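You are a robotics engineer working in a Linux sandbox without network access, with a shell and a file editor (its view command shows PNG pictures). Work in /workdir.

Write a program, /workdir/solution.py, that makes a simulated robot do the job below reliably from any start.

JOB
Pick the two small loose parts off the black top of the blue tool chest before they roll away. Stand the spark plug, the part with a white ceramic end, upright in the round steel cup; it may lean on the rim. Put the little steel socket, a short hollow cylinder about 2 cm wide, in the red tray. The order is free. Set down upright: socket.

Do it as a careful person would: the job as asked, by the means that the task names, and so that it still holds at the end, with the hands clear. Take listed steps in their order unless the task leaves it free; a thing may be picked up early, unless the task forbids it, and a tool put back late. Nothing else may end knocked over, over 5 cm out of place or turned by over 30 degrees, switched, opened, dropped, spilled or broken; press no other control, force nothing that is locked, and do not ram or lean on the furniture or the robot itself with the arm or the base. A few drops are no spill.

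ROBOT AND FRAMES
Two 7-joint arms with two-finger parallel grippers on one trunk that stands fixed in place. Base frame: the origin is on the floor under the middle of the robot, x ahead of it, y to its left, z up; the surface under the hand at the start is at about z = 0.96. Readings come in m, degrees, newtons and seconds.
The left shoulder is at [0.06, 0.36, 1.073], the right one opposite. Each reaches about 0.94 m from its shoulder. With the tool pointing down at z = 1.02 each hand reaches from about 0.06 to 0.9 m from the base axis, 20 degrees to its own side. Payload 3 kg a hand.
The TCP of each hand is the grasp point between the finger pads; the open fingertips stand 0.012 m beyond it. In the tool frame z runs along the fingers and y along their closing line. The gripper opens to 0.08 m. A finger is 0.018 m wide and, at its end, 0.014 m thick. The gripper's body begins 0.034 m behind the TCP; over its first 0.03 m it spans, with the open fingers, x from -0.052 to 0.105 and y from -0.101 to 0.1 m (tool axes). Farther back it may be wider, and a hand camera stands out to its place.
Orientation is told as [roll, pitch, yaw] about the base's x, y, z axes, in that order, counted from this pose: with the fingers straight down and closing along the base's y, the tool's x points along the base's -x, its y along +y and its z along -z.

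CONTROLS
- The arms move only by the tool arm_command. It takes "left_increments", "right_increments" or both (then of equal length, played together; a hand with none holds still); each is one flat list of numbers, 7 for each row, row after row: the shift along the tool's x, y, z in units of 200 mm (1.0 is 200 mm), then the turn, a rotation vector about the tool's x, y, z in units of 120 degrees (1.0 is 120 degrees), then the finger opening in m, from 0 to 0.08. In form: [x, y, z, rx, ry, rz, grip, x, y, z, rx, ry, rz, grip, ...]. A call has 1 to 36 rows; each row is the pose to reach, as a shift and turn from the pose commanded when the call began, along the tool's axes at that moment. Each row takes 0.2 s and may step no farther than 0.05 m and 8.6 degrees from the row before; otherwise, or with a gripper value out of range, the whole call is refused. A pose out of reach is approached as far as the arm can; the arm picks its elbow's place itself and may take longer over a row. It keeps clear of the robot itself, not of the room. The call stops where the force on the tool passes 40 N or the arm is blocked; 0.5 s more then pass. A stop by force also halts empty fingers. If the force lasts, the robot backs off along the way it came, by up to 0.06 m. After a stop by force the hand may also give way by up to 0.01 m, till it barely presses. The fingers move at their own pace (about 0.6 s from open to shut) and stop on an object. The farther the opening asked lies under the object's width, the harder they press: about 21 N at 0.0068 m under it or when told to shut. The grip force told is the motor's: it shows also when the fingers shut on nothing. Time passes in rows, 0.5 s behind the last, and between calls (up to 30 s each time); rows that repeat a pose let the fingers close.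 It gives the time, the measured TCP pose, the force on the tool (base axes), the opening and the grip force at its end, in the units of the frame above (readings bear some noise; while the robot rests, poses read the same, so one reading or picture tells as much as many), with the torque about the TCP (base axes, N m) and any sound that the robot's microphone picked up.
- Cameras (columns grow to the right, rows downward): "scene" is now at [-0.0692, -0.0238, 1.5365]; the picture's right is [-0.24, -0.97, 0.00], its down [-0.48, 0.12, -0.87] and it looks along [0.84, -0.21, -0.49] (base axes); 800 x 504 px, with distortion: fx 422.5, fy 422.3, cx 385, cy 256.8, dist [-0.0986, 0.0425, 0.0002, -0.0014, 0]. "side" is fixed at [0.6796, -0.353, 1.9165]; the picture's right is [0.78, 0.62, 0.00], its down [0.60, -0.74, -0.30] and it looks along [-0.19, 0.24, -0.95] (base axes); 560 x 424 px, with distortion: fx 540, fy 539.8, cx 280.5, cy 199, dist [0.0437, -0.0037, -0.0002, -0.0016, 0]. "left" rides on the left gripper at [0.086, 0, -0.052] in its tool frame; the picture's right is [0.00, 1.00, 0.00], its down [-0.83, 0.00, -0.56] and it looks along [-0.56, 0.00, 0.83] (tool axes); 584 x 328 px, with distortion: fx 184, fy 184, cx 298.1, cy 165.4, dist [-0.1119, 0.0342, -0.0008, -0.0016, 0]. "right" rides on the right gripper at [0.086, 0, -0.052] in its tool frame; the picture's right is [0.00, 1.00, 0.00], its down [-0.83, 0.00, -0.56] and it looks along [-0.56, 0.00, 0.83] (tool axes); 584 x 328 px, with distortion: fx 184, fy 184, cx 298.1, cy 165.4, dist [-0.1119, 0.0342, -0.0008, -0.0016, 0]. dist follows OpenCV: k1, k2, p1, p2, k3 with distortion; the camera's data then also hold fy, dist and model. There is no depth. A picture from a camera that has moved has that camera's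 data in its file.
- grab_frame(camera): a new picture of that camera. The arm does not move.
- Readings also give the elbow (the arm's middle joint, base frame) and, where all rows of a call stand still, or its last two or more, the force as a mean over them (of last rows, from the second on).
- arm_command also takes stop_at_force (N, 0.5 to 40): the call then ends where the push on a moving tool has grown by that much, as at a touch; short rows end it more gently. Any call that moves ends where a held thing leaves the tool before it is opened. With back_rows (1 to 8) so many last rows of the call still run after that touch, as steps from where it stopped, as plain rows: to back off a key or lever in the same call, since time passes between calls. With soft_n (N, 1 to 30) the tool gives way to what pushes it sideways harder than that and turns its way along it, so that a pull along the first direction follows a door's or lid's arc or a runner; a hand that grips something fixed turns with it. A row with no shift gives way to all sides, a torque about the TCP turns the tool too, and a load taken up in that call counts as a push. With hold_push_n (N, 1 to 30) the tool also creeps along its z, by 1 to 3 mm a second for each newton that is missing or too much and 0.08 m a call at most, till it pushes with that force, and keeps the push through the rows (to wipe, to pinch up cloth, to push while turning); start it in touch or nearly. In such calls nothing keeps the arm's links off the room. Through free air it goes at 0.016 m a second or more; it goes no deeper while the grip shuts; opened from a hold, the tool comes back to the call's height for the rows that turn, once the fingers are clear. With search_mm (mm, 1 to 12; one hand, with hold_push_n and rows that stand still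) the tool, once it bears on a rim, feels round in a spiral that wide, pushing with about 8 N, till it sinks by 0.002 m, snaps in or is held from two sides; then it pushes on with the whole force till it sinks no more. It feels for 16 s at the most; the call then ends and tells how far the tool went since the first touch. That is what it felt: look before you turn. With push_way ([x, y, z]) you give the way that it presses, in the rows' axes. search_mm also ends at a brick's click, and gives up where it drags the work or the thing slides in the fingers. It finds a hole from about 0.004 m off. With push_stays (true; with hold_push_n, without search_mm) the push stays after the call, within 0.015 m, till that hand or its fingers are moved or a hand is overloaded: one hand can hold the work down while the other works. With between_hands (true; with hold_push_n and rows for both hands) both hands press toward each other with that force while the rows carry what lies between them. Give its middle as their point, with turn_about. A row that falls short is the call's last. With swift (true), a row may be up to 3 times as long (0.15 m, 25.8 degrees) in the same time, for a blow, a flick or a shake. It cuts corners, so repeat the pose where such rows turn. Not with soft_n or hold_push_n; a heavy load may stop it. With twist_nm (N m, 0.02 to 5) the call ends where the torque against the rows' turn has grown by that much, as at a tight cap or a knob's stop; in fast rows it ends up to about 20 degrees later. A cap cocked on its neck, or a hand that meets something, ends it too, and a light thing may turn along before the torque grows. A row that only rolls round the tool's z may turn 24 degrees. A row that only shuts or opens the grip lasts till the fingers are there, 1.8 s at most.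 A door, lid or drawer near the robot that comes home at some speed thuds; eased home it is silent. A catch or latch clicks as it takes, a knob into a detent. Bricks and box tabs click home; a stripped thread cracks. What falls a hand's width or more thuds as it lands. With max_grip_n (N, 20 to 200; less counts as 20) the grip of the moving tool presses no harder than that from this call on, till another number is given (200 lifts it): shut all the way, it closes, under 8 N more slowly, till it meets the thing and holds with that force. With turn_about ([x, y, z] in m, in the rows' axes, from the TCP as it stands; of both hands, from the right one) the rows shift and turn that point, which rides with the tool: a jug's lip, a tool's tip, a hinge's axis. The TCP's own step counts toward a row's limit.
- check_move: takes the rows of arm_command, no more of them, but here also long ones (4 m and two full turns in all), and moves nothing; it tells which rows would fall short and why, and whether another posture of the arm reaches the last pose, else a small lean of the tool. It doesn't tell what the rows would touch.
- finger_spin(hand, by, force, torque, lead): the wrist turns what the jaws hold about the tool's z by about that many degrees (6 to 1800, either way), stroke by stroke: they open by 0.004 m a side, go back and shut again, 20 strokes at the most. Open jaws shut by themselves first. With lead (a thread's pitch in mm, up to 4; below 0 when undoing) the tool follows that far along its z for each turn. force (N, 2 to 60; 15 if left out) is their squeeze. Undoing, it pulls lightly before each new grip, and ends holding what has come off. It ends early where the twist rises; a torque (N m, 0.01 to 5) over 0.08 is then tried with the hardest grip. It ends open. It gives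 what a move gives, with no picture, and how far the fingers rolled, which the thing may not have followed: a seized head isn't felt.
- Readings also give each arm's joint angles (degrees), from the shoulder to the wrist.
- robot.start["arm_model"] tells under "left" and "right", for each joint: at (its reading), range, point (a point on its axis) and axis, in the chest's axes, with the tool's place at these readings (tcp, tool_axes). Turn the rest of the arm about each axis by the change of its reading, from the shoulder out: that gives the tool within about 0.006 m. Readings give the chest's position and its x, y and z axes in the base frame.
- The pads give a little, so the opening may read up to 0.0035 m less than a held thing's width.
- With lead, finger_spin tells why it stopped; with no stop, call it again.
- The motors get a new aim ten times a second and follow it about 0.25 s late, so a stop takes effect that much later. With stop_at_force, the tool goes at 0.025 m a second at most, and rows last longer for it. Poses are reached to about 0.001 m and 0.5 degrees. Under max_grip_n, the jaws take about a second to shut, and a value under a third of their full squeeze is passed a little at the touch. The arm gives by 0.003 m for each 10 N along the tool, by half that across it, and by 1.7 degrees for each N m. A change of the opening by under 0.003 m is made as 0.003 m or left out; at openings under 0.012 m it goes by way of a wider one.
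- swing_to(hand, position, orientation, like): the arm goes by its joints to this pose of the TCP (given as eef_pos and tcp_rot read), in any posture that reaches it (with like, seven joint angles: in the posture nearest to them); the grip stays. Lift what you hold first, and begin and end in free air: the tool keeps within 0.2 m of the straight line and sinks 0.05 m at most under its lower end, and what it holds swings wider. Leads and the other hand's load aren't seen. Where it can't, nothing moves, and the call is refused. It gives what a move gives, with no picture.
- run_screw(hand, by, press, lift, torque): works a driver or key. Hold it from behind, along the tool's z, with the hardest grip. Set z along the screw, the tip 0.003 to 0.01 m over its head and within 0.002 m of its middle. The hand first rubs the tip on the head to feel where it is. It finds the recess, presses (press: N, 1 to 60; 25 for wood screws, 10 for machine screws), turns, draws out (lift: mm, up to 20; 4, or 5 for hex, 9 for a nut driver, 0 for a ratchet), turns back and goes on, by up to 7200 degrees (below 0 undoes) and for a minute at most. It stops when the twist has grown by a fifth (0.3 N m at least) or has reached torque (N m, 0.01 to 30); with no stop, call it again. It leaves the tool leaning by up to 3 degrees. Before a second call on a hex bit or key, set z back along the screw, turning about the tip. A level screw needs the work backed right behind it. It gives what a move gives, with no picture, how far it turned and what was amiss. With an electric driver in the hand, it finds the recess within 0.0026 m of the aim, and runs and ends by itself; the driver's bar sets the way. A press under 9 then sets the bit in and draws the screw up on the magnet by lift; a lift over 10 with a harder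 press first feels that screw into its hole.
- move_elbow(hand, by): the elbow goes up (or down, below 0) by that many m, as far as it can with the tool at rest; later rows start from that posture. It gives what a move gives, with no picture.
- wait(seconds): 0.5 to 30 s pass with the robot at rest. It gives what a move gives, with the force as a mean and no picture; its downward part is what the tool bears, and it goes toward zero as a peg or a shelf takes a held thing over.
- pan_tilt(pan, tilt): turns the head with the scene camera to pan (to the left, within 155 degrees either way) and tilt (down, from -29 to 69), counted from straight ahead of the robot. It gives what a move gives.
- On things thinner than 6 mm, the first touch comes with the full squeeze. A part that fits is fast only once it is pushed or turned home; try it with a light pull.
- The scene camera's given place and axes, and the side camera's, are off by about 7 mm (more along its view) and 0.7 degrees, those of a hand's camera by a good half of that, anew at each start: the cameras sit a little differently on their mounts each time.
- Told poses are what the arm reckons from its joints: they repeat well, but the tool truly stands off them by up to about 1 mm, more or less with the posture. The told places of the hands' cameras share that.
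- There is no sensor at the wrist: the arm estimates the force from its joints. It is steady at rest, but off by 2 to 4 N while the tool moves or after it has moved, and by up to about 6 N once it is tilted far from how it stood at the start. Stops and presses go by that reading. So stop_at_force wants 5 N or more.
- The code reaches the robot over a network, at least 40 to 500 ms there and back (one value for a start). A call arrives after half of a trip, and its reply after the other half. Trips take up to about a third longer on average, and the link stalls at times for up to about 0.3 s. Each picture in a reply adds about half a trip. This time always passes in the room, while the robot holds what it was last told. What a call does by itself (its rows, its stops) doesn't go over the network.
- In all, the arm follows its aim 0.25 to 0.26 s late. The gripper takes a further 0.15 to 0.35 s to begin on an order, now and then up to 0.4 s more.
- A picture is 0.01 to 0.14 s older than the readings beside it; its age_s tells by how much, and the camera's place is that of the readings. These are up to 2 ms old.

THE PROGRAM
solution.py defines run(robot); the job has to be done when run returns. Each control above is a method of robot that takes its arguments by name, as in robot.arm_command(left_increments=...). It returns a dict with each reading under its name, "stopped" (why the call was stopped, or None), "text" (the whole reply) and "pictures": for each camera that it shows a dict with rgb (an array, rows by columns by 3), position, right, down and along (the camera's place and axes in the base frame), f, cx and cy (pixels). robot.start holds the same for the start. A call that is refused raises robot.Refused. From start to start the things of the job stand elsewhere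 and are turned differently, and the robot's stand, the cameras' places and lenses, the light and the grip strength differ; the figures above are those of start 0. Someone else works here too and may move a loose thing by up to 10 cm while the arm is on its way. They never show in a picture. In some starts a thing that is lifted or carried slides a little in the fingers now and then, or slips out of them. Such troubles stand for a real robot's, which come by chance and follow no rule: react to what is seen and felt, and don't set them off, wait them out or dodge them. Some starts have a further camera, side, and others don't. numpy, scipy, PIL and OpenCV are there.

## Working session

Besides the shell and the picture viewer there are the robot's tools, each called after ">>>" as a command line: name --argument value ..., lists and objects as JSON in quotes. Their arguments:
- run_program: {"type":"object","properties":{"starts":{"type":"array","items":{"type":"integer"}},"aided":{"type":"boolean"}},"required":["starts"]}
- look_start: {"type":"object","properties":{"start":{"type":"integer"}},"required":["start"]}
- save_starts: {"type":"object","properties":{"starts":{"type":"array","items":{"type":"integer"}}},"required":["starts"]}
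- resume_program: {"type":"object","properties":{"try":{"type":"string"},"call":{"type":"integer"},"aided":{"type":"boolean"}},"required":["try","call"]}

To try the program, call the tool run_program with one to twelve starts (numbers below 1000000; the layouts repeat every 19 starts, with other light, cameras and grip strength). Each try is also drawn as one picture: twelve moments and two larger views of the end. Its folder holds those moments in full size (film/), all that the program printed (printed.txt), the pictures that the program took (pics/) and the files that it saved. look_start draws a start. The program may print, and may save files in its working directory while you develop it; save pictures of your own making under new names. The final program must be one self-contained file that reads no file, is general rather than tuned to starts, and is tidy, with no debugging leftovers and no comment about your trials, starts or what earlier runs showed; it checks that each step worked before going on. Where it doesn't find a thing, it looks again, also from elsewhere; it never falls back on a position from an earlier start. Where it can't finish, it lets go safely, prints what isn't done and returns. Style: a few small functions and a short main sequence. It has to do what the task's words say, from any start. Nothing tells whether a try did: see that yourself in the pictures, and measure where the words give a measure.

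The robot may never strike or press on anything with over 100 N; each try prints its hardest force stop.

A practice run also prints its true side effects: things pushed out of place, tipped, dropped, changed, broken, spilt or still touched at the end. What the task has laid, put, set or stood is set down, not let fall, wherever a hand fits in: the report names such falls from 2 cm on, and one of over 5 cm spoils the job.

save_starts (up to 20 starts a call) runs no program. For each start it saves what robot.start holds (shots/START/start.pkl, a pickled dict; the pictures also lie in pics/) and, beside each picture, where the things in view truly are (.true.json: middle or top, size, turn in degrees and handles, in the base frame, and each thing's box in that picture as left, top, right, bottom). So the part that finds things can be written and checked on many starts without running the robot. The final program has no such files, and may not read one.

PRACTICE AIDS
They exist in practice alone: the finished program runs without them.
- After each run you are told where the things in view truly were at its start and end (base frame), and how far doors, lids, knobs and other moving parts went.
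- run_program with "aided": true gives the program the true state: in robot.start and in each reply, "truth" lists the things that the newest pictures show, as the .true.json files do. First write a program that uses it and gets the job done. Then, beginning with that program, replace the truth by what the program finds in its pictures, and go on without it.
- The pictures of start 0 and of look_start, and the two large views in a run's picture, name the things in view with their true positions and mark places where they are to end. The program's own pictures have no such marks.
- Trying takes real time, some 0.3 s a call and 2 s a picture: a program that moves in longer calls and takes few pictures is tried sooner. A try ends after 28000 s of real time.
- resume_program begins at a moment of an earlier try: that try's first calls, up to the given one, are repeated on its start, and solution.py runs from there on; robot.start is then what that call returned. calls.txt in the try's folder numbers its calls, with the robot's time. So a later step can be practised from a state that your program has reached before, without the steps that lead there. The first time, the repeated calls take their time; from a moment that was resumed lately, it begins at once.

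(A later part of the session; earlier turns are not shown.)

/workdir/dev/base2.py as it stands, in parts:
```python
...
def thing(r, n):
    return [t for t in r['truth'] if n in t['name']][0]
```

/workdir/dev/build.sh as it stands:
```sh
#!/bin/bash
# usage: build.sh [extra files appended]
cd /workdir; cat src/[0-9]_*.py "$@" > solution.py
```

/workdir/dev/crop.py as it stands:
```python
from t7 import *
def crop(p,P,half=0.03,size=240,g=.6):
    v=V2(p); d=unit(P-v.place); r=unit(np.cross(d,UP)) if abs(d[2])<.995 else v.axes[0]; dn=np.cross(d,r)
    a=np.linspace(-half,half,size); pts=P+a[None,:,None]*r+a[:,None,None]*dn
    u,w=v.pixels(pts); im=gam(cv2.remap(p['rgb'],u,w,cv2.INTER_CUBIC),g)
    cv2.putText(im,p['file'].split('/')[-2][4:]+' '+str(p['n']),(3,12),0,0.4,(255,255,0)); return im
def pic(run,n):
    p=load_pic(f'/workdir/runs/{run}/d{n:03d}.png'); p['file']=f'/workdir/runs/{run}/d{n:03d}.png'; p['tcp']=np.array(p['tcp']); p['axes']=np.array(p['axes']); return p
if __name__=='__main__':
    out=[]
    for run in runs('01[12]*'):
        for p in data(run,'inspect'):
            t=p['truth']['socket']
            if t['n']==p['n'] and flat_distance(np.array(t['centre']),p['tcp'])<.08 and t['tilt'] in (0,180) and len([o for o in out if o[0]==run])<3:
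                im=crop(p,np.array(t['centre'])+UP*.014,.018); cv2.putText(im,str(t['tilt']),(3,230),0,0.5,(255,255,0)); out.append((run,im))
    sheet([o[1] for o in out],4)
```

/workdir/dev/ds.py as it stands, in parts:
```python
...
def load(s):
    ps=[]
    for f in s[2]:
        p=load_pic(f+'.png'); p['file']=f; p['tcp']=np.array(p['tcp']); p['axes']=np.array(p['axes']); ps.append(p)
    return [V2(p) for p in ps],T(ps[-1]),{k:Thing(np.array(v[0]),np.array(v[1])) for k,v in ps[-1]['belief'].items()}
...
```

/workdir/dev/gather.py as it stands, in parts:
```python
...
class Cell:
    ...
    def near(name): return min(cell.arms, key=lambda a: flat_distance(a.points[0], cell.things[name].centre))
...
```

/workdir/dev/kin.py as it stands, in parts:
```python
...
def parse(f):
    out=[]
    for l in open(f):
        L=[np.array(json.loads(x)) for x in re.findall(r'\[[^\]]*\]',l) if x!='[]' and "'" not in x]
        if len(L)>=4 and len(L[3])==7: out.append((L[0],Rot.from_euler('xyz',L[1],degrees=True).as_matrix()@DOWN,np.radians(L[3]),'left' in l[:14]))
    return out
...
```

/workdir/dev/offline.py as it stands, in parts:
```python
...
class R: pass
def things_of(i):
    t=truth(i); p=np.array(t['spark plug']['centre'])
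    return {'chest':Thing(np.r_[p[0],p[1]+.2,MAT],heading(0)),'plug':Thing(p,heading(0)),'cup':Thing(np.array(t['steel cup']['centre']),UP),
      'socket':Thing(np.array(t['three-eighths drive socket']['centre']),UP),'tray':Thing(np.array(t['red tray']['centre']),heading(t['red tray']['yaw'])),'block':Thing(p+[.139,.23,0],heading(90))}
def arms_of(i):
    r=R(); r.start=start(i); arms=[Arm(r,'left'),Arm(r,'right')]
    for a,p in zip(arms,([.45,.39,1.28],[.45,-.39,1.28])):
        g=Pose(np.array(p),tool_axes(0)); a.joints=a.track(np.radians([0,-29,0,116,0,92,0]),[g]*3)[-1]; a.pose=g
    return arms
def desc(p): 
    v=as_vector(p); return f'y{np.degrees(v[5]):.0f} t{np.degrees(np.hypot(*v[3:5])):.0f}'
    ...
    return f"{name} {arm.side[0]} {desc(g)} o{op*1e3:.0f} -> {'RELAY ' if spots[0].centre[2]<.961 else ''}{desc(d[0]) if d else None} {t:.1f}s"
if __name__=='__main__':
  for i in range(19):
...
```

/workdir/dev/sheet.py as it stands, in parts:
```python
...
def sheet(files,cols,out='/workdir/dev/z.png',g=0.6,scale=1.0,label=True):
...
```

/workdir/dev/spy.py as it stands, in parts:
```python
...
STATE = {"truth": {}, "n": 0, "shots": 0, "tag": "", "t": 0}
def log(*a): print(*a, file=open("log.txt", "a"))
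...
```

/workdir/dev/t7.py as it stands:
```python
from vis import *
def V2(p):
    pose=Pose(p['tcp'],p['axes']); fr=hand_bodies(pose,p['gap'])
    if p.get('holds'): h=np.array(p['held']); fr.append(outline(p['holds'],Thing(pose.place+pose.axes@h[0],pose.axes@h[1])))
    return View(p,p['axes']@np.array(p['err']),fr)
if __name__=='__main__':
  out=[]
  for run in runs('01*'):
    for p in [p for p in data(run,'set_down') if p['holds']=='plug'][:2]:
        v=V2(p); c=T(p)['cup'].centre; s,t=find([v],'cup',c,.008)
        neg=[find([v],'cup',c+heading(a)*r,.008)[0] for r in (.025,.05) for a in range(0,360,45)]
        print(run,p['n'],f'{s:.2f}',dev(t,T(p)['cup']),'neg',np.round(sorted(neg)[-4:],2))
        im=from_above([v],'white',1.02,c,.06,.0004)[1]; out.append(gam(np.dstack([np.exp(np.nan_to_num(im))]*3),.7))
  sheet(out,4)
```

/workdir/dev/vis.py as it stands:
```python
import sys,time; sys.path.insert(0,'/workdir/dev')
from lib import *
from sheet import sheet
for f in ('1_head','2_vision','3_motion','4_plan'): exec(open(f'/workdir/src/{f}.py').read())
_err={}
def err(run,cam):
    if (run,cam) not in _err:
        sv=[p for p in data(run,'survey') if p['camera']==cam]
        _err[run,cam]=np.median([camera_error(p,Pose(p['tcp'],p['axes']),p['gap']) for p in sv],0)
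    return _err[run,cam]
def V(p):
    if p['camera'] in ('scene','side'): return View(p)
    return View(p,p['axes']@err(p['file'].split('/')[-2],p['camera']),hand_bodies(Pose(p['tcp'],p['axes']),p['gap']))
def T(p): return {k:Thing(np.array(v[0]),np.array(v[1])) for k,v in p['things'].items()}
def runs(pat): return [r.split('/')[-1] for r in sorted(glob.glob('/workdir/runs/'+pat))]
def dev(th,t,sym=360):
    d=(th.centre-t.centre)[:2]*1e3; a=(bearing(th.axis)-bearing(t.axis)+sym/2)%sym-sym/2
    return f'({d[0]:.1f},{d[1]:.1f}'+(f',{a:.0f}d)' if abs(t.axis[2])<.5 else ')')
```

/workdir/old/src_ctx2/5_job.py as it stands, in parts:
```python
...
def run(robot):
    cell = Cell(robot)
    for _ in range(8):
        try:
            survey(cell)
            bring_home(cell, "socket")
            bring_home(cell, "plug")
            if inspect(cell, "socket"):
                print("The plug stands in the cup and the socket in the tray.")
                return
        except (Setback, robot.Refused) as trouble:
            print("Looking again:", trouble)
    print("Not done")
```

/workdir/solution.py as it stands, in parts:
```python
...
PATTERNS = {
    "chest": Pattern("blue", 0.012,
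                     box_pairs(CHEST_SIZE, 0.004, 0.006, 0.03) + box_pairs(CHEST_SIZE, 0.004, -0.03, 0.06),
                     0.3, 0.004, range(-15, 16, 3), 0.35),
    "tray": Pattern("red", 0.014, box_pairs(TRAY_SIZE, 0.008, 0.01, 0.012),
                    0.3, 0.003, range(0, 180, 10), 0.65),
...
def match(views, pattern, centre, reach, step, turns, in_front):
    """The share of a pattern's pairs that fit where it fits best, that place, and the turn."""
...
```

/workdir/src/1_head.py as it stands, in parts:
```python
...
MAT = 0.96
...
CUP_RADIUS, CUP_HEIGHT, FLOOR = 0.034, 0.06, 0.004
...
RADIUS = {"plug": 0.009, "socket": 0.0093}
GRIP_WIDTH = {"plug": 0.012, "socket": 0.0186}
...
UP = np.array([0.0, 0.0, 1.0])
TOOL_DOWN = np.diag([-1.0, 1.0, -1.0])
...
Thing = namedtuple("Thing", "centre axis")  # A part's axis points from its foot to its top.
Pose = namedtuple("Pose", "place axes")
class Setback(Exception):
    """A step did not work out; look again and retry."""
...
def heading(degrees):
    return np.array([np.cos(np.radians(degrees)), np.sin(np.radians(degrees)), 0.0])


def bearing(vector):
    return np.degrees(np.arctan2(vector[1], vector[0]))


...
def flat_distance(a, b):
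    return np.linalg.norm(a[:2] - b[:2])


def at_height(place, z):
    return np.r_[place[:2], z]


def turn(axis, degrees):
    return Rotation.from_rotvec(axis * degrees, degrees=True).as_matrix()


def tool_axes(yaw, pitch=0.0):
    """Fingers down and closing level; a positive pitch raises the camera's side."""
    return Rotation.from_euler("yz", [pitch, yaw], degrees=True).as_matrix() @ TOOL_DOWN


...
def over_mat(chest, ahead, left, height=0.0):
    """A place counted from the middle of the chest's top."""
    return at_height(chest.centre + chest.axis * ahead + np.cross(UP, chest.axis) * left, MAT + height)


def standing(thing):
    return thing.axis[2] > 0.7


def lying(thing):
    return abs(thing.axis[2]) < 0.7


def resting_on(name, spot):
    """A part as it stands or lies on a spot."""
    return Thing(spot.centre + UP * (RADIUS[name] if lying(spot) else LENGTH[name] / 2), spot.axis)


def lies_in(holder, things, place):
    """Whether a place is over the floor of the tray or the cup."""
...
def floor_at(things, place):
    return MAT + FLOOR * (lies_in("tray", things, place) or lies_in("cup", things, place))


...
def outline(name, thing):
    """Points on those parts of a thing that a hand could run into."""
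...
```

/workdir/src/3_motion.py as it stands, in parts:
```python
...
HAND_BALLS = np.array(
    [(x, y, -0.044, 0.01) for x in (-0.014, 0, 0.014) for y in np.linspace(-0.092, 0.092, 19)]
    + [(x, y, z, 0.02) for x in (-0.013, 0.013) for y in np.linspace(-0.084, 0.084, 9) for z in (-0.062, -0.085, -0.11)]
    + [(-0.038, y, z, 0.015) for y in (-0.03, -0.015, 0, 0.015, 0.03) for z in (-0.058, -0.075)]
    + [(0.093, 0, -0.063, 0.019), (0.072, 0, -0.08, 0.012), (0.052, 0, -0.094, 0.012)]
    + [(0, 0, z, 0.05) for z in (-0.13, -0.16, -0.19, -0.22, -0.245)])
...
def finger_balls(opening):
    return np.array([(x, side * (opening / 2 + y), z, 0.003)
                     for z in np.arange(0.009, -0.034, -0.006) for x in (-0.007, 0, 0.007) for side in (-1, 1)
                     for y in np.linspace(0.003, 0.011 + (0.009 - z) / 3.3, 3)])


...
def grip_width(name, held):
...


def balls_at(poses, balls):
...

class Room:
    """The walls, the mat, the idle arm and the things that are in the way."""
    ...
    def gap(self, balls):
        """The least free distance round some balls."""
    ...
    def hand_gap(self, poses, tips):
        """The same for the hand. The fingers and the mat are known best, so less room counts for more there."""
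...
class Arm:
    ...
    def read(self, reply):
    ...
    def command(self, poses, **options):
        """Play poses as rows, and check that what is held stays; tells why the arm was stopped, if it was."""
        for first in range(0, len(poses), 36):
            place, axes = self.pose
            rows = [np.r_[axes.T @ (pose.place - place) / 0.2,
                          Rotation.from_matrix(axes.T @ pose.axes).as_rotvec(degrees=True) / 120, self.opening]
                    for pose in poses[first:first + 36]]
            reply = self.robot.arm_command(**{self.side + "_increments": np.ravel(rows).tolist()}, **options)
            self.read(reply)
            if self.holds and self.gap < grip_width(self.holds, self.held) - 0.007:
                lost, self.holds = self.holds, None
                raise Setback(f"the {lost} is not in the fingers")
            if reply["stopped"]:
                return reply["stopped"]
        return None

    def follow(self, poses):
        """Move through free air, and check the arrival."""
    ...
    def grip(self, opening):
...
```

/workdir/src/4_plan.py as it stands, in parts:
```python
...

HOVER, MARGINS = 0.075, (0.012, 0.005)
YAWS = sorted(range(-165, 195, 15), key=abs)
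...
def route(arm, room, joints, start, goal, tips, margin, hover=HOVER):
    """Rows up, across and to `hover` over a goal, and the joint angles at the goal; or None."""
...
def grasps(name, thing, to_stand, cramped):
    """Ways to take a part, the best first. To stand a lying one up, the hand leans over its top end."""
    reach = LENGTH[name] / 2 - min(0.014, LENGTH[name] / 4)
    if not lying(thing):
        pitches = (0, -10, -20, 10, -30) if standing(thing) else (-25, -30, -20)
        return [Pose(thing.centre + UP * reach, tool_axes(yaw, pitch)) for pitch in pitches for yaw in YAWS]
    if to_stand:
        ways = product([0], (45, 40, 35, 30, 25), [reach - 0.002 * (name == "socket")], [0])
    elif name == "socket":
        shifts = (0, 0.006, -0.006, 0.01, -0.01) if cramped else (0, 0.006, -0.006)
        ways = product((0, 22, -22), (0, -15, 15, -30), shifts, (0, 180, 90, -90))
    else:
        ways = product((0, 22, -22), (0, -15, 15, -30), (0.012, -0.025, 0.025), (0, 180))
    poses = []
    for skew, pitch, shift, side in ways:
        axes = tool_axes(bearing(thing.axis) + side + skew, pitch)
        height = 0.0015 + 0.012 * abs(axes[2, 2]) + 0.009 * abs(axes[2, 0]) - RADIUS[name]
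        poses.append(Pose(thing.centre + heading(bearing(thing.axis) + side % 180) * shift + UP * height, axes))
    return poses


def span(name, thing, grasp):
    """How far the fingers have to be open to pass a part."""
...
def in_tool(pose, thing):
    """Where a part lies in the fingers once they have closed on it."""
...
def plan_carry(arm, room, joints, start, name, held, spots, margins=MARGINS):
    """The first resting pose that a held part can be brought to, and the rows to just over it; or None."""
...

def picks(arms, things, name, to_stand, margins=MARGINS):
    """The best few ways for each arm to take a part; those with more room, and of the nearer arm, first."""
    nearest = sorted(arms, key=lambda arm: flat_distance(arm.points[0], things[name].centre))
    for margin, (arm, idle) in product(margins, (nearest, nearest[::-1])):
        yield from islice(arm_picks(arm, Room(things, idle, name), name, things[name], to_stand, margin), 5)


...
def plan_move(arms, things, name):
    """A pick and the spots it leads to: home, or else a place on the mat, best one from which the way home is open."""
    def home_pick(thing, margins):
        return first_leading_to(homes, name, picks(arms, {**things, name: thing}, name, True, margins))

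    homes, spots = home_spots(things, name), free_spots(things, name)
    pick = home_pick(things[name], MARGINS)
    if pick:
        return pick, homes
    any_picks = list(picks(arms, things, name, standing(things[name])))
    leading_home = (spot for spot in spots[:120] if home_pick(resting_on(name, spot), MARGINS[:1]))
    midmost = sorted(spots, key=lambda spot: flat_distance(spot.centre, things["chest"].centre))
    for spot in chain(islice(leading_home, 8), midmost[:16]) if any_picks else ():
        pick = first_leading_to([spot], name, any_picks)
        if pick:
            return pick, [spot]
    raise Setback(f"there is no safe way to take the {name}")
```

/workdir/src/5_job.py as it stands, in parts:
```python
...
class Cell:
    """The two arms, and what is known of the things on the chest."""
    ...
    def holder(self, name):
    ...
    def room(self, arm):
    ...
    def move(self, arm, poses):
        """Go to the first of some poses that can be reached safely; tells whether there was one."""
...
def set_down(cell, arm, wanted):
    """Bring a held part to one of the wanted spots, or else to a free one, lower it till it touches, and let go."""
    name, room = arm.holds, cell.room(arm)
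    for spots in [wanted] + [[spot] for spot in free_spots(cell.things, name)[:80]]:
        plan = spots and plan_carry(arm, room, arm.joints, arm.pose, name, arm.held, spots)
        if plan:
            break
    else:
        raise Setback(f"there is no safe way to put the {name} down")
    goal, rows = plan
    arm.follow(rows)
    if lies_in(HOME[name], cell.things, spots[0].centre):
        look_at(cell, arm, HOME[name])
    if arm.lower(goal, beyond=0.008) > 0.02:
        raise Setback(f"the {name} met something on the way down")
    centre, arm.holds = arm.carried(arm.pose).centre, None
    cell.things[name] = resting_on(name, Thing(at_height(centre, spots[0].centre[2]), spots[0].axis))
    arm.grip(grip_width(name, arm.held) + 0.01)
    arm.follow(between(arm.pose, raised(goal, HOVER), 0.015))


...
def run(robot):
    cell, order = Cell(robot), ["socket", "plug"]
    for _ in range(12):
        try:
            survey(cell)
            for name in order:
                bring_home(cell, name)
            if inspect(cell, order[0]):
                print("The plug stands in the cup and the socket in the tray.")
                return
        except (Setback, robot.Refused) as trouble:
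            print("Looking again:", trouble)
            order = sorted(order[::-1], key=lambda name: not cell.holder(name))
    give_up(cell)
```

```bash
cd /workdir/dev; cat > t23.py <<'E'
from offline import *
import multiprocessing as mp, pickle
NONE=[4,14,24,38,42,46,55,56,65,74,77,79,81,103,110,118,124,125,126,127,128,133,137,141,143,150,153,154,155,156,158,159,163,165,172,180,181]
def scene(k):
    rng=np.random.default_rng(k); i=k%19; th=things_of(i); c=th['chest'].centre; name='socket'
    tree=cKDTree(np.vstack([outline(n,t) for n,t in th.items() if n!=name])[:,:2])
    while True:
        xy=c[:2]+rng.uniform(-1,1,2)*[.215,.325]; ax=heading(rng.uniform(0,360))
        fl=MAT+FLOOR*lies_in('tray',th,np.r_[xy,0]); t=resting_on(name,Thing(np.r_[xy,fl],ax))
        if np.abs((outline(name,t)-c)[:,:2]/[.222,.332]).max()<1 and .001<tree.query(outline(name,t)[:,:2])[0].min()<.006 and not lies_in('cup',th,t.centre) and flat_distance(t.centre,th['block'].centre)>.03 and fl==MAT: break
    th[name]=t; return i,th
def feas(k):
    i,th=scene(k); arms=arms_of(i); thing=th['socket']; res=[]
    rooms=[Room(th,arms[1],'socket'),Room(th,arms[0],'socket')]
    for skew,pitch,roll,shift,side in product((0,22,-22,45),(0,-15,15,-30,30,-45),(0,15,-15),(0,.006,-.006,.01,-.01),(0,180,90,-90)):
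        axes=tool_axes(bearing(thing.axis)+side+skew,pitch)@turn(np.array([1.,0,0]),roll)
        height=0.0015+0.012*abs(axes[2,2])+0.009*abs(axes[2,0])+.025*abs(axes[2,1])-RADIUS['socket']
        g=Pose(thing.centre+heading(bearing(thing.axis)+side%180+skew)*shift+UP*height,axes)
        for margin in (.005,.002):
            held,op=in_tool(g,thing),span('socket',thing,g)+2*max(margin,.003)
            tips=np.vstack([finger_balls(op),finger_balls(grip_width('socket',held))])
            if any(route(a,r,a.joints,a.pose,g,tips,margin) for a,r in zip(arms,rooms) if abs(a.points[0][1]-g.place[1])<.6): res.append((skew,pitch,roll,shift,margin)); break
    return res
if __name__=='__main__':
    with mp.Pool(2) as P: R=dict(zip(NONE,P.map(feas,NONE,1)))
    pickle.dump(R,open('t23.pkl','wb'))
    for s45,p45,p30,roll,m in product((0,1),repeat=5):
        n=sum(any((s45 or r[0]!=45) and (p45 or r[1]!=-45) and (p30 or r[1]!=30) and (roll or r[2]==0) and (m or r[4]>.004) for r in v) for v in R.values())
        print(dict(s45=s45,p45=p45,p30=p30,roll=roll,m=m),n)
    print([k for k,v in R.items() if not v])
E
time OMP_NUM_THREADS=1 python t23.py
```

```text
{'s45': 0, 'p45': 0, 'p30': 0, 'roll': 0, 'm': 0} 2
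{'s45': 0, 'p45': 0, 'p30': 0, 'roll': 0, 'm': 1} 8
{'s45': 0, 'p45': 0, 'p30': 0, 'roll': 1, 'm': 0} 18
{'s45': 0, 'p45': 0, 'p30': 0, 'roll': 1, 'm': 1} 27
{'s45': 0, 'p45': 0, 'p30': 1, 'roll': 0, 'm': 0} 2
{'s45': 0, 'p45': 0, 'p30': 1, 'roll': 0, 'm': 1} 8
{'s45': 0, 'p45': 0, 'p30': 1, 'roll': 1, 'm': 0} 18
{'s45': 0, 'p45': 0, 'p30': 1, 'roll': 1, 'm': 1} 27
{'s45': 0, 'p45': 1, 'p30': 0, 'roll': 0, 'm': 0} 2
{'s45': 0, 'p45': 1, 'p30': 0, 'roll': 0, 'm': 1} 8
{'s45': 0, 'p45': 1, 'p30': 0, 'roll': 1, 'm': 0} 18
{'s45': 0, 'p45': 1, 'p30': 0, 'roll': 1, 'm': 1} 27
{'s45': 0, 'p45': 1, 'p30': 1, 'roll': 0, 'm': 0} 2
{'s45': 0, 'p45': 1, 'p30': 1, 'roll': 0, 'm': 1} 8
{'s45': 0, 'p45': 1, 'p30': 1, 'roll': 1, 'm': 0} 18
{'s45': 0, 'p45': 1, 'p30': 1, 'roll': 1, 'm': 1} 27
{'s45': 1, 'p45': 0, 'p30': 0, 'roll': 0, 'm': 0} 11
{'s45': 1, 'p45': 0, 'p30': 0, 'roll': 0, 'm': 1} 14
{'s45': 1, 'p45': 0, 'p30': 0, 'roll': 1, 'm': 0} 21
{'s45': 1, 'p45': 0, 'p30': 0, 'roll': 1, 'm': 1} 28
{'s45': 1, 'p45': 0, 'p30': 1, 'roll': 0, 'm': 0} 11
{'s45': 1, 'p45': 0, 'p30': 1, 'roll': 0, 'm': 1} 14
{'s45': 1, 'p45': 0, 'p30': 1, 'roll': 1, 'm': 0} 21
{'s45': 1, 'p45': 0, 'p30': 1, 'roll': 1, 'm': 1} 28
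{'s45': 1, 'p45': 1, 'p30': 0, 'roll': 0, 'm': 0} 11
{'s45': 1, 'p45': 1, 'p30': 0, 'roll': 0, 'm': 1} 14
{'s45': 1, 'p45': 1, 'p30': 0, 'roll': 1, 'm': 0} 21
{'s45': 1, 'p45': 1, 'p30': 0, 'roll': 1, 'm': 1} 28
{'s45': 1, 'p45': 1, 'p30': 1, 'roll': 0, 'm': 0} 11
{'s45': 1, 'p45': 1, 'p30': 1, 'roll': 0, 'm': 1} 14
{'s45': 1, 'p45': 1, 'p30': 1, 'roll': 1, 'm': 0} 21
{'s45': 1, 'p45': 1, 'p30': 1, 'roll': 1, 'm': 1} 28
[14, 55, 65, 74, 126, 128, 143, 165, 181]
real	2m5.999s
user	4m7.047s
sys	0m0.858s
```

```bash
cd /workdir; cp -r src old/src_v1; python - <<'E'
import re
def sub(f,a,b):
    s=open(f).read(); assert s.count(a)==1,(f,a,s.count(a)); open(f,'w').write(s.replace(a,b))
sub('src/1_head.py','''def tool_axes(yaw, pitch=0.0):
    """Fingers down and closing level; a positive pitch raises the camera's side."""
    return Rotation.from_euler("yz", [pitch, yaw], degrees=True).as_matrix() @ TOOL_DOWN''',
'''def tool_axes(yaw, pitch=0.0, roll=0.0):
    """Fingers down; a positive pitch raises the camera's side, and a roll one of the fingers."""
    return Rotation.from_euler("xyz", [roll, pitch, yaw], degrees=True).as_matrix() @ TOOL_DOWN''')
sub('src/4_plan.py','HOVER, MARGINS = 0.075, (0.012, 0.005)','HOVER, MARGINS, LAST_MARGIN = 0.075, (0.012, 0.005), 0.0025')
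sub('src/4_plan.py','''    if to_stand:
        ways = product([0], (45, 40, 35, 30, 25), [reach - 0.002 * (name == "socket")], [0])
    elif name == "socket":
        shifts = (0, 0.006, -0.006, 0.01, -0.01) if cramped else (0, 0.006, -0.006)
        ways = product((0, 22, -22), (0, -15, 15, -30), shifts, (0, 180, 90, -90))
    else:
        ways = product((0, 22, -22), (0, -15, 15, -30), (0.012, -0.025, 0.025), (0, 180))
    poses = []
    for skew, pitch, shift, side in ways:
        axes = tool_axes(bearing(thing.axis) + side + skew, pitch)
        height = 0.0015 + 0.012 * abs(axes[2, 2]) + 0.009 * abs(axes[2, 0]) - RADIUS[name]
        poses.append(Pose(thing.centre + heading(bearing(thing.axis) + side % 180) * shift + UP * height, axes))
    return poses''','''    rolls, skews, pitches = (0, 10, -10, 16, -16) if cramped else [0], (0, 22, -22), (0, -15, 15, -30)
    if to_stand:
        ways = product([0], [0], (45, 40, 35, 30, 25), [reach - 0.002 * (name == "socket")], [0])
    elif name == "socket":
        ways = product(rolls, skews, pitches, (0, 0.006, -0.006) + (0.01, -0.01) * cramped, (0, 180, 90, -90))
    else:
        ways = product(rolls, skews, pitches, (0.012, -0.025, 0.025), (0, 180))
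    poses = []
    for roll, skew, pitch, shift, side in ways:
        axes = tool_axes(bearing(thing.axis) + side + skew, pitch, roll)
        height = 0.0015 + np.abs(axes[2]) @ (0.009, 0.026, 0.012) - RADIUS[name]  # The fingers just clear the mat.
        poses.append(Pose(thing.centre + heading(bearing(thing.axis) + side % 180) * shift + UP * height, axes))
    return poses''')
sub('src/4_plan.py','def picks(arms, things, name, to_stand, margins=MARGINS):','def picks(arms, things, name, to_stand, margins):')
sub('src/4_plan.py','''    any_picks = list(picks(arms, things, name, standing(things[name])))
''','''    any_picks = list(islice(picks(arms, things, name, standing(things[name]), (*MARGINS, LAST_MARGIN)), 15))
''')
sub('src/3_motion.py','self.gap < grip_width(self.holds, self.held) - 0.007','self.gap < GRIP_WIDTH[self.holds] - 0.007')
sub('src/5_job.py','arm.grip(grip_width(name, arm.held) + 0.01)','arm.grip(max(arm.gap, GRIP_WIDTH[name]) + 0.01)')
sub('src/5_job.py','''    cell, order = Cell(robot), ["socket", "plug"]
    for _ in range(12):
        try:''','''    cell = Cell(robot)
    for attempt in range(16):
        order = ("plug", "socket") if attempt // 4 % 2 else ("socket", "plug")  # One may be in the other's way.
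        order = sorted(order, key=lambda name: not cell.holder(name))
        try:''')
sub('src/5_job.py','''            order = sorted(order[::-1], key=lambda name: not cell.holder(name))
''','')
E
cat > dev/sc_drop.py <<'E'


# dev scenario: drop the socket on purpose several times; needs spy.py before it
import builtins
def print(*a, **k):
    builtins.print(*a, **(k if "file" in k else dict(file=open("log.txt", "a"))))
DROP = {"n": 0, "rng": None, "most": 5, "helped": 0}
undropped_set_down = set_down
def set_down(cell, arm, wanted):
    th = cell.things
    if DROP["rng"] is None: DROP["rng"] = np.random.default_rng(int(abs(th["cup"].centre[0] * 1e7)))
    rng = DROP["rng"]
    if arm.holds == "socket" and DROP["n"] < DROP["most"] and wanted and wanted[0].centre[2] > MAT + .001:
        DROP["n"] += 1; kind = "way" if DROP["n"] % 2 == 0 else rng.choice([k for k in ("cup", "cup", "block", "block", "tray", "chest") if k in th])
        if kind == "way":
            plan = plan_carry(arm, cell.room(arm), arm.joints, arm.pose, "socket", arm.held, wanted)
            rows = plan[1]; k = int(rng.integers(2, max(3, len(rows) * 2 // 3)))
            arm.follow(rows[:k]); arm.holds = None; arm.opening = 0.035; arm.follow(rows[k:])
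        else:
            trees = {n: cKDTree(outline(n, t)[:, :2]) for n, t in th.items() if n != "socket"}
            while True:
                p = over_mat(th["chest"], *(rng.uniform(-1, 1, 2) * [.19, .3]), .09)
                d = {n: t.query(p[:2])[0] for n, t in trees.items()}
                if not (min(d.values()) > .018 and d[kind] < (.05 if kind == "chest" else .03)) or lies_in("cup", th, p) or lies_in("tray", th, p): continue
                if cell.move(arm, [Pose(p, tool_axes(y, q)) for q in (-25, -15, 15) for y in YAWS]): break
            arm.holds = None; arm.grip(0.035)
        log("DROP", DROP["n"], kind, STATE["n"])
        raise Setback("dropped on purpose")
    return undropped_set_down(cell, arm, wanted)

own_locate = locate
def locate(views, things, name, centre, reach):
    r = own_locate(views, things, name, centre, reach); t = STATE["truth"].get(name)
    if name == "socket" and t:
        c = np.array(t["centre"]); near = {n: round(cKDTree(outline(n, o)[:, :2]).query(c[:2])[0] * 1e3) for n, o in things.items() if n != name}
        good = r is not None and flat_distance(r.centre, c) < .006 and lying(r) == (45 < t["tilt"] < 135)
        log(f"  LOCATE {len(views)}v", "ok" if good else "MISS" if r is None else "WRONG", t["centre"], t["tilt"], {n: d for n, d in near.items() if d < 25})
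        if not good and HELP and 80 < t["tilt"] < 100 and c[2] > .95 and not lies_in("cup", things, c):
            DROP["helped"] += 1; floor = floor_at(things, c)
            pat = PATTERNS["lying socket"]; s, p, a = match(views, pat, at_height(c, floor + pat.height), .002, .001, pat.turns, [outline("cup", things["cup"])])
            return resting_on(name, Thing(at_height(p, floor), heading(a)))
    return r
HELP = True
spied_run = run
def run(robot):
    spied_run(robot); builtins.print("drops", DROP["n"], "helped", DROP["helped"], open("log.txt").read().strip().split("\n")[-1][:70])
E
dev/build.sh dev/spy.py dev/sc_drop.py; python -c "import ast;ast.parse(open('solution.py').read())"; cd dev; sed -i 's/        if .NONE. in r or t>15 or len(sys.argv)>3: print(r)/        if t>25 or len(sys.argv)>3: print(r)/' t6.py; time OMP_NUM_THREADS=1 python t6.py wall 190
```

```text
Still running in the background as job /tmp/bash_jobs.1000/3f5c4acbe91d (pid 6792).
```

```bash
cat /tmp/bash_jobs.1000/3f5c4acbe91d/std*
```

```text
real	12m1.093s
user	23m46.600s
sys	0m2.441s
direct 18 relay 161 none 11 time [ 7.35 15.13 24.7 ]
```

```bash
cd /workdir; sed -i 's/(\*MARGINS, LAST_MARGIN)), 15))/(*MARGINS, LAST_MARGIN)), 8))/' src/4_plan.py; dev/build.sh dev/spy.py dev/sc_drop.py; grep -n "LAST_MARGIN" solution.py
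```

```text
539:HOVER, MARGINS, LAST_MARGIN = 0.075, (0.012, 0.005), 0.0025
686:    any_picks = list(islice(picks(arms, things, name, standing(things[name]), (*MARGINS, LAST_MARGIN)), 8))
```

>>> run_program --starts '[2,4,5,8,10,13]' --aided true

```text
start 2: the program ran to its end; ended at 794 s after 298 calls; force stops 0; side effects: none; picture: runs/029_start2/film.png
truly, at the start (base frame, m): spark plug middle [0.669, -0.3, 0.969], turned 90.0 degrees; steel cup middle [0.696, -0.161, 0.99], turned 164.0 degrees; three-eighths drive socket middle [0.815, -0.164, 0.974], turned 168.0 degrees; red tray middle [0.566, 0.127, 0.971], turned -5.0 degrees; top tool chest drawer middle [0.569, -0.1, 0.872], slid to 0.0 (shut 0.0, open 0.375)
truly, at the end (base frame, m): spark plug middle [0.692, -0.156, 1.005], turned 169.0 degrees; steel cup middle [0.693, -0.157, 0.99], turned 163.0 degrees; three-eighths drive socket middle [0.567, 0.131, 0.978], turned 59.0 degrees; red tray middle [0.567, 0.134, 0.971], turned -6.0 degrees
truly, parts that move: top tool chest drawer slides from 0 (shut) to 375 (open) mm: 0 at the start, 0 to 0 on the way, 0 at the end; second tool chest drawer slides from 0 (shut) to 375 (open) mm: 0 at the start, 0 to 0 on the way, 0 at the end; third tool chest drawer slides from 0 (shut) to 375 (open) mm: 0 at the start, 0 to 0 on the way, 0 at the end; fourth tool chest drawer slides from 0 (shut) to 375 (open) mm: 0 at the start, 0 to 0 on the way, 0 at the end
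drops 5 helped 0 The plug stands in the cup and the socket in the tray.

start 4: the program ran to its end; ended at 756 s after 317 calls; force stops 0; side effects: socket was dropped, not set down; three-eighths drive socket was let fall 7 cm into its place; picture: runs/029_start4/film.png
truly, at the start (base frame, m): spark plug middle [0.669, -0.3, 0.969], turned 90.0 degrees; steel cup middle [0.619, -0.182, 0.99], turned 55.0 degrees; three-eighths drive socket middle [0.509, -0.241, 0.974], turned 39.0 degrees; red tray middle [0.646, 0.145, 0.971], turned -144.0 degrees; sanding block middle [0.808, -0.07, 0.971], turned 90.0 degrees; top tool chest drawer middle [0.569, -0.1, 0.872], slid to 0.0 (shut 0.0, open 0.375)
truly, at the end (base frame, m): spark plug middle [0.619, -0.187, 1.005], turned 156.0 degrees; steel cup middle [0.62, -0.184, 0.99], turned 57.0 degrees; three-eighths drive socket middle [0.635, 0.144, 0.978], turned 98.0 degrees; red tray middle [0.641, 0.144, 0.971], turned -142.0 degrees
truly, parts that move: top tool chest drawer slides from 0 (shut) to 375 (open) mm: 0 at the start, 0 to 0 on the way, 0 at the end; second tool chest drawer slides from 0 (shut) to 375 (open) mm: 0 at the start, 0 to 0 on the way, 0 at the end; third tool chest drawer slides from 0 (shut) to 375 (open) mm: 0 at the start, 0 to 0 on the way, 0 at the end; fourth tool chest drawer slides from 0 (shut) to 375 (open) mm: 0 at the start, 0 to 0 on the way, 0 at the end
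drops 5 helped 0 The plug stands in the cup and the socket in the tray.

start 5: the program ran to its end; ended at 618 s after 251 calls; force stops 0; side effects: none; picture: runs/029_start5/film.png
truly, at the start (base frame, m): spark plug middle [0.719, -0.3, 0.969], turned 90.0 degrees; steel cup middle [0.882, -0.178, 0.99], turned 65.0 degrees; three-eighths drive socket middle [0.763, -0.204, 0.974], turned -9.0 degrees; red tray middle [0.7, 0.06, 0.971], turned 86.0 degrees
truly, at the end (base frame, m): spark plug middle [0.878, -0.175, 1.005], turned 79.0 degrees; steel cup middle [0.882, -0.178, 0.99], turned 65.0 degrees; three-eighths drive socket middle [0.699, 0.061, 0.978], turned -37.0 degrees; red tray middle [0.699, 0.06, 0.971], turned 86.0 degrees
truly, parts that move: top tool chest drawer slides from 0 (shut) to 375 (open) mm: 0 at the start, 0 to 0 on the way, 0 at the end; second tool chest drawer slides from 0 (shut) to 375 (open) mm: 0 at the start, 0 to 0 on the way, 0 at the end; third tool chest drawer slides from 0 (shut) to 375 (open) mm: 0 at the start, 0 to 0 on the way, 0 at the end; fourth tool chest drawer slides from 0 (shut) to 375 (open) mm: 0 at the start, 0 to 0 on the way, 0 at the end
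drops 5 helped 0 The plug stands in the cup and the socket in the tray.

start 8: the program ran to its end; ended at 676 s after 307 calls; force stops 0; side effects: none; picture: runs/029_start8/film.png
truly, at the start (base frame, m): spark plug middle [0.619, -0.3, 0.969], turned 90.0 degrees; steel cup middle [0.434, -0.15, 0.99], turned 51.0 degrees; three-eighths drive socket middle [0.519, -0.117, 0.974], turned -108.0 degrees; red tray middle [0.694, 0.05, 0.971], turned -172.0 degrees; sanding block middle [0.758, -0.07, 0.971], turned 90.0 degrees; top tool chest drawer middle [0.519, -0.1, 0.872], slid to 0.0 (shut 0.0, open 0.375)
truly, at the end (base frame, m): spark plug middle [0.435, -0.153, 1.005], turned -159.0 degrees; steel cup middle [0.434, -0.15, 0.99], turned 51.0 degrees; three-eighths drive socket middle [0.7, 0.049, 0.978], turned -124.0 degrees; red tray middle [0.701, 0.05, 0.971], turned -169.0 degrees
truly, parts that move: top tool chest drawer slides from 0 (shut) to 375 (open) mm: 0 at the start, 0 to 0 on the way, 0 at the end; second tool chest drawer slides from 0 (shut) to 375 (open) mm: 0 at the start, 0 to 0 on the way, 0 at the end; third tool chest drawer slides from 0 (shut) to 375 (open) mm: 0 at the start, 0 to 0 on the way, 0 at the end; fourth tool chest drawer slides from 0 (shut) to 375 (open) mm: 0 at the start, 0 to 0 on the way, 0 at the end
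drops 5 helped 0 The plug stands in the cup and the socket in the tray.

start 10: the program ran to its end; ended at 1535 s after 898 calls; force stops 0; side effects: socket tipped; socket on the floor; socket was dropped, not set down; picture: runs/029_start10/film.png
truly, at the start (base frame, m): spark plug middle [0.669, -0.3, 0.969], turned 90.0 degrees; steel cup middle [0.809, -0.188, 0.99], turned 107.0 degrees; three-eighths drive socket middle [0.709, -0.002, 0.974], turned -27.0 degrees; red tray middle [0.645, 0.148, 0.971], turned 109.0 degrees; sanding block middle [0.808, -0.07, 0.971], turned 90.0 degrees
truly, at the end (base frame, m): spark plug middle [0.807, -0.187, 1.005], turned 81.0 degrees; steel cup middle [0.809, -0.188, 0.99], turned 107.0 degrees; three-eighths drive socket middle [0.475, 0.065, 0.008], turned 56.0 degrees; red tray middle [0.645, 0.148, 0.971], turned 109.0 degrees
truly, parts that move: top tool chest drawer slides from 0 (shut) to 375 (open) mm: 0 at the start, 0 to 0 on the way, 0 at the end; second tool chest drawer slides from 0 (shut) to 375 (open) mm: 0 at the start, 0 to 0 on the way, 0 at the end; third tool chest drawer slides from 0 (shut) to 375 (open) mm: 0 at the start, 0 to 0 on the way, 0 at the end; fourth tool chest drawer slides from 0 (shut) to 375 (open) mm: 0 at the start, 0 to 0 on the way, 0 at the end
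drops 1 helped 0 Not done: the socket was not seen to stand in the tray.

start 13: the program ran to its end; ended at 1069 s after 471 calls; force stops 0; side effects: socket tipped; socket was dropped, not set down; three-eighths drive socket was let fall 7 cm into its place; picture: runs/029_start13/film.png
truly, at the start (base frame, m): spark plug middle [0.619, -0.35, 0.969], turned 90.0 degrees; steel cup middle [0.633, -0.221, 0.99], turned -92.0 degrees; three-eighths drive socket middle [0.486, 0.086, 0.974], turned 104.0 degrees; red tray middle [0.542, -0.094, 0.971], turned 178.0 degrees; top tool chest drawer middle [0.519, -0.15, 0.872], slid to 0.0 (shut 0.0, open 0.375); sanding block middle [0.758, -0.12, 0.971], turned 90.0 degrees
truly, at the end (base frame, m): spark plug middle [0.644, -0.222, 1.005], turned 97.0 degrees; steel cup middle [0.633, -0.221, 0.99], turned -92.0 degrees; three-eighths drive socket middle [0.582, -0.119, 0.972], turned -92.0 degrees; red tray middle [0.543, -0.09, 0.971], turned -179.0 degrees; cam bearing cap middle [0.435, 0.58, 0.891], turned 89.0 degrees; cam bearing cap middle [0.49, 0.58, 0.891], turned 103.0 degrees; cam bearing cap middle [0.38, 0.58, 0.891], turned 75.0 degrees; cam bearing cap middle [0.545, 0.58, 0.891], turned 87.0 degrees
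truly, parts that move: top tool chest drawer slides from 0 (shut) to 375 (open) mm: 0 at the start, 0 to 0 on the way, 0 at the end; second tool chest drawer slides from 0 (shut) to 375 (open) mm: 0 at the start, 0 to 0 on the way, 0 at the end; third tool chest drawer slides from 0 (shut) to 375 (open) mm: 0 at the start, 0 to 0 on the way, 0 at the end; fourth tool chest drawer slides from 0 (shut) to 375 (open) mm: 0 at the start, 0 to 0 on the way, 0 at the end
drops 4 helped 1 Not done: the socket was not seen to stand in the tray.
```

```bash
cd /workdir/runs; for s in 2 4 5 8 10; do echo "== $s"; grep -E "DROP|LOCATE.*(MISS|WRONG|\{')|Looking|RAISED" 029_start$s/log.txt | grep -v "on purpose" | cut -c1-130 | uniq | head -14; done; echo == 13; grep -E "DROP|LOCATE|Looking|plan_move|step" 029_start13/log.txt | tail -42 | cut -c1-150 | awk '!s[$0]++' | head -24
```

```text
== 2
DROP 1 chest 29
DROP 2 way 60
DROP 3 tray 106
DROP 4 way 150
DROP 5 block 208
  LOCATE 8v ok [0.736, -0.125, 0.968] 90 {'cup': 18}
  LOCATE 1v ok [0.736, -0.125, 0.968] 90 {'cup': 18}
240 627.2 pick_up RAISED Setback('the socket is not where it was')
Looking again: the socket is not where it was
  LOCATE 8v ok [0.736, -0.125, 0.968] 90 {'cup': 19}
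  LOCATE 1v ok [0.736, -0.125, 0.968] 90 {'cup': 19}
== 4
DROP 1 tray 29
56 116.0 pick_up RAISED Setback('the socket is not where it was')
Looking again: the socket is not where it was
DROP 2 way 88
DROP 3 cup 119
DROP 4 way 178
DROP 5 cup 244
== 5
Looking again: the socket is not in the fingers
DROP 2 way 54
DROP 3 block 97
DROP 4 way 126
Looking again: the socket is not in the fingers
== 8
DROP 1 tray 29
  LOCATE 8v ok [0.823, 0.1, 0.968] 90 {'chest': 17}
  LOCATE 1v ok [0.823, 0.1, 0.968] 90 {'chest': 17}
59 123.3 set_down RAISED Setback('the socket is not in the fingers')
Looking again: the socket is not in the fingers
  LOCATE 8v ok [0.822, 0.086, 0.969] 90 {'chest': 18}
  LOCATE 1v ok [0.822, 0.086, 0.969] 90 {'chest': 18}
Looking again: the socket is not in the fingers
DROP 3 cup 150
Looking again: the socket is not in the fingers
196 434.3 survey RAISED Setback('the right arm did not get there (stopped in row 1 (left hand): the held thing left the tool; the 
Looking again: the right arm did not get there (stopped in row 1 (left hand): the held thing left the tool; the commanded pose is 
DROP 5 chest 230
263 575.0 set_down RAISED Setback('the socket is not in the fingers')
== 10
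DROP 1 chest 28
  LOCATE 8v MISS [0.475, 0.065, 0.008] 90 {}
  LOCATE 7v MISS [0.475, 0.065, 0.008] 90 {}
  LOCATE 8v MISS [0.475, 0.065, 0.008] 90 {}
Looking again: the socket or the tray is not in sight
  LOCATE 8v MISS [0.475, 0.065, 0.008] 90 {}
  LOCATE 7v MISS [0.475, 0.065, 0.008] 90 {}
  LOCATE 8v MISS [0.475, 0.065, 0.008] 90 {}
Looking again: the socket or the tray is not in sight
  LOCATE 8v MISS [0.475, 0.065, 0.008] 90 {}
  LOCATE 7v MISS [0.475, 0.065, 0.008] 90 {}
  LOCATE 8v MISS [0.475, 0.065, 0.008] 90 {}
Looking again: the socket or the tray is not in sight
  LOCATE 8v MISS [0.475, 0.065, 0.008] 90 {}
== 13
269 603.3 plan_move RAISED Setback('there is no safe way to take the socket')
Looking again: there is no safe way to take the socket
  LOCATE 8v ok [0.582, -0.119, 0.972] 90 {}
  LOCATE 1v ok [0.582, -0.119, 0.972] 90 {}
  step 4.70
293 657.4 plan_move RAISED Setback('there is no safe way to take the socket')
  step 5.64
316 709.6 plan_move RAISED Setback('there is no safe way to take the socket')
  step 3.47
339 762.1 plan_move RAISED Setback('there is no safe way to take the socket')
  LOCATE 8v ok [0.582, -0.119, 0.972] 90 {'tray': 24}
  LOCATE 1v ok [0.582, -0.119, 0.972] 90 {'tray': 24}
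  step 2.45
363 816.4 plan_move RAISED Setback('there is no safe way to take the socket')
  step 2.71
390 878.0 plan_move RAISED Setback('there is no safe way to take the socket')
  step 3.11
416 937.6 plan_move RAISED Setback('there is no safe way to take the socket')
  step 2.26
443 998.6 plan_move RAISED Setback('there is no safe way to take the socket')
  step 4.55
469 1058.7 plan_move RAISED Setback('there is no safe way to take the socket')
```

```bash
cd /workdir/runs; awk '$1>=186 && $1<=198' 029_start8/spy.txt | cut -c1-75,150-330 | grep -v grab; grep -B8 -A2 "^196 " 029_start8/log.txt | cut -c1-170; echo; grep -E "DROP|LOCATE.*(MISS|WRONG)|Looking|plan_move" 029_start13/log.txt | head -22 | cut -c1-170; cat > ../dev/t24.py <<'E'
from offline import *
import json
j=json.load(open(sorted(glob.glob('/workdir/runs/029_start13/d2[56]*.json'))[-1])); th={k:Thing(np.array(v[0]),np.array(v[1])) for k,v in j['belief'].items()}
print({k:(v.centre.round(3),v.axis.round(2)) for k,v in th.items()})
arms=arms_of(13)
for m in (.012,.005,.0025):
    print(m,[(p.arm.side,desc(p.grasp)) for p in picks(arms,th,'socket',False,[m])])
E
cd ../dev; OMP_NUM_THREADS=1 python t24.py
```

```text
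186 413.0 arm_command left 19 [0.4895, 0.0064, 1.0309] [0.1, 0.1, 0.3] [1.6
188 417.3 arm_command left 18 [0.4527, 0.391, 1.2801] [0.0, -0.1, -0.1] [1.
189 424.9 arm_command left 32 [0.4244, 0.0057, 1.0517] [0.4, 45.1, -171.6] 
191 428.9 arm_command left 17 [0.4257, 0.0065, 1.0013] [-0.4, 44.9, -172.2]
193 431.4 arm_command left 9 [0.4253, 0.0062, 0.9764] [-0.4, 44.9, -172.2] 
194 432.8 arm_command left 2 [0.4253, 0.0061, 0.9763] [0.3, 45.1, -171.7] [
195 433.9 arm_command left 2 [0.4258, 0.0058, 1.0253] [0.3, 45.0, -171.6] [
196 434.3 arm_command right 3 [0.4499, -0.3899, 1.2805] [0.0, 0.2, 0.1] [0.in row 1 (left hand): the held thing left the tool; the commanded pose is now the  
197 435.5 arm_command right 3 [0.4499, -0.3899, 1.2805] [0.0, 0.2, 0.1] [0.
198 442.5 arm_command left 32 [0.4497, 0.3897, 1.2802] [0.0, -0.2, 0.2] [1.
181 398.6 set_down  cpu 0.6
185 408.6 inspect plug [0.438, -0.153, 1.005] [0.0, 0.0, 1.0] true [0.435, -0.153, 1.005] tilt 0; cpu 0.1
  LOCATE 1v ok [0.431, 0.006, 0.968] 90 {}
  step 3.05
188 417.3 inspect socket [0.431, 0.007, 0.969] [-1.0, -0.1, -0.0] true [0.431, 0.006, 0.968] tilt 90; cpu 0.1
188 417.3 plan_move socket left at [0.426, 0.006, 0.976] open 0.042 yaw -172 tilt 45 to [0.696, 0.047, 0.964] [0.0, 0.0, 1.0] cpu 0.2
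194 432.8 pick_up  cpu 0.3
Looking again: the socket is not in the fingers
196 434.3 survey RAISED Setback('the right arm did not get there (stopped in row 1 (left hand): the held thing left the tool; the commanded pose is now the measured one)'
Looking again: the right arm did not get there (stopped in row 1 (left hand): the held thing left the tool; the commanded pose is now the measured one)
  LOCATE 8v ok [0.473, 0.015, 0.968] 90 {}

21 38.8 plan_move socket left at [0.487, 0.087, 0.981] open 0.042 yaw 0 tilt 0 to [0.543, -0.096, 0.964] [0.0, 0.0, 1.0] cpu 0.0
Looking again: the socket is not in the fingers
51 102.2 plan_move socket left at [0.486, 0.088, 0.981] open 0.042 yaw 0 tilt 0 to [0.543, -0.096, 0.964] [0.0, 0.0, 1.0] cpu 0.0
DROP 2 way 59
Looking again: dropped on purpose
83 169.5 plan_move socket left at [0.495, 0.061, 0.981] open 0.042 yaw 0 tilt 0 to [0.543, -0.096, 0.964] [0.0, 0.0, 1.0] cpu 0.0
DROP 3 block 91
Looking again: dropped on purpose
  LOCATE 1v MISS [0.724, -0.02, 0.968] 90 {}
114 240.2 plan_move socket right at [0.723, -0.019, 0.973] open 0.042 yaw 108 tilt 0 to [0.696, 0.011, 0.96] [0.0, -1.0, 0.0] cpu 1.1
129 278.8 plan_move socket right at [0.695, 0.001, 0.976] open 0.029 yaw -91 tilt 40 to [0.542, -0.096, 0.964] [0.0, 0.0, 1.0] cpu 0.9
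DROP 4 way 137
Looking again: dropped on purpose
158 338.5 plan_move plug right at [0.593, -0.35, 0.973] open 0.052 yaw 22 tilt 0 to [0.616, -0.349, 0.96] [0.7, -0.7, 0.0] cpu 1.0
171 374.0 plan_move plug right at [0.633, -0.37, 0.976] open 0.042 yaw -50 tilt 40 to [0.633, -0.22, 0.964] [0.0, 0.0, 1.0] cpu 0.1
189 419.4 plan_move RAISED Setback('there is no safe way to take the socket')
Looking again: there is no safe way to take the socket
216 481.6 plan_move RAISED Setback('there is no safe way to take the socket')
Looking again: there is no safe way to take the socket
243 543.3 plan_move RAISED Setback('there is no safe way to take the socket')
Looking again: there is no safe way to take the socket
269 603.3 plan_move RAISED Setback('there is no safe way to take the socket')
{'chest': (array([ 0.616, -0.149,  0.972]), array([ 1., -0.,  0.])), 'tray': (array([ 0.545, -0.092,  0.974]), array([1.  , 0.03, 0.  ])), 'block': (array([ 0.761, -0.119,  0.974]), array([0.03, 1.  , 0.  ])), 'cup': (array([ 0.633, -0.22 ,  1.02 ]), array([1., 0., 0.])), 'plug': (array([ 0.645, -0.221,  1.005]), array([0., 0., 1.])), 'socket': (array([ 0.582, -0.115,  0.973]), array([-1.  , -0.03, -0.  ]))}
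0.012 []
0.005 []
0.0025 []
```

```bash
cd /workdir/dev; cat >> t24.py <<'E'
room=Room(th,arms[0],'socket'); s=th['socket']; R=[]
for g in grasps('socket',s,False,True):
    tips=finger_balls(span('socket',s,g)+.005); hand=balls_at([g],HAND_BALLS)
    R.append((round(room.hand_gap([g],tips),4),round(room.gap(hand),4),round(room.gap(balls_at([g],tips)),4),round(span('socket',s,g),4),Rotation.from_matrix(g.axes@TOOL_DOWN).as_euler('xyz',degrees=True).round().tolist()))
for r in sorted(R)[::-1][:6]: print(r)
from crop import *
fs=[f for f in sorted(glob.glob('/workdir/runs/029_start13/d*.json')) if json.load(open(f))['tag']=='inspect']
p=pic('029_start13',int(fs[-2][-8:-5])); p2=pic('029_start13',int(fs[1][-8:-5])); p3=pic('029_start13',int(fs[-1][-8:-5]))
sheet([gam(p3['rgb'],.6),crop(p2,np.array([.724,-.02,.968]),.04,328)],2)
E
OMP_NUM_THREADS=1 python t24.py | tail -6; grep -E "1v lying socket" ../runs/029_start13/find.txt | head -3
```

```text
(np.float64(0.0018), np.float64(0.0121), np.float64(0.0009), np.float64(0.038), [-16.0, 0.0, -88.0])
(np.float64(0.0018), np.float64(0.006), np.float64(0.0009), np.float64(0.038), [16.0, 0.0, 92.0])
(np.float64(0.0017), np.float64(0.0214), np.float64(0.0008), np.float64(0.038), [-16.0, 0.0, -88.0])
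(np.float64(0.0017), np.float64(0.0058), np.float64(0.0008), np.float64(0.038), [16.0, 0.0, 92.0])
(np.float64(0.0016), np.float64(0.0157), np.float64(0.0008), np.float64(0.038), [-16.0, 0.0, -88.0])
(np.float64(0.0016), np.float64(0.0082), np.float64(0.0008), np.float64(0.0263), [16.0, -30.0, -156.0])
51 1v lying socket r0.03 0.40 [0.491, 0.092] 61 ('err', [7.0, 4.3], 'tilt', 0)
83 1v lying socket r0.03 0.50 [0.502, 0.062] 170 ('err', [8.0, 0.9], 'tilt', 0)
114 1v lying socket r0.03 0.77 [0.722, -0.019] 114 ('err', [-1.8, 1.0], 'tilt', 90)
```

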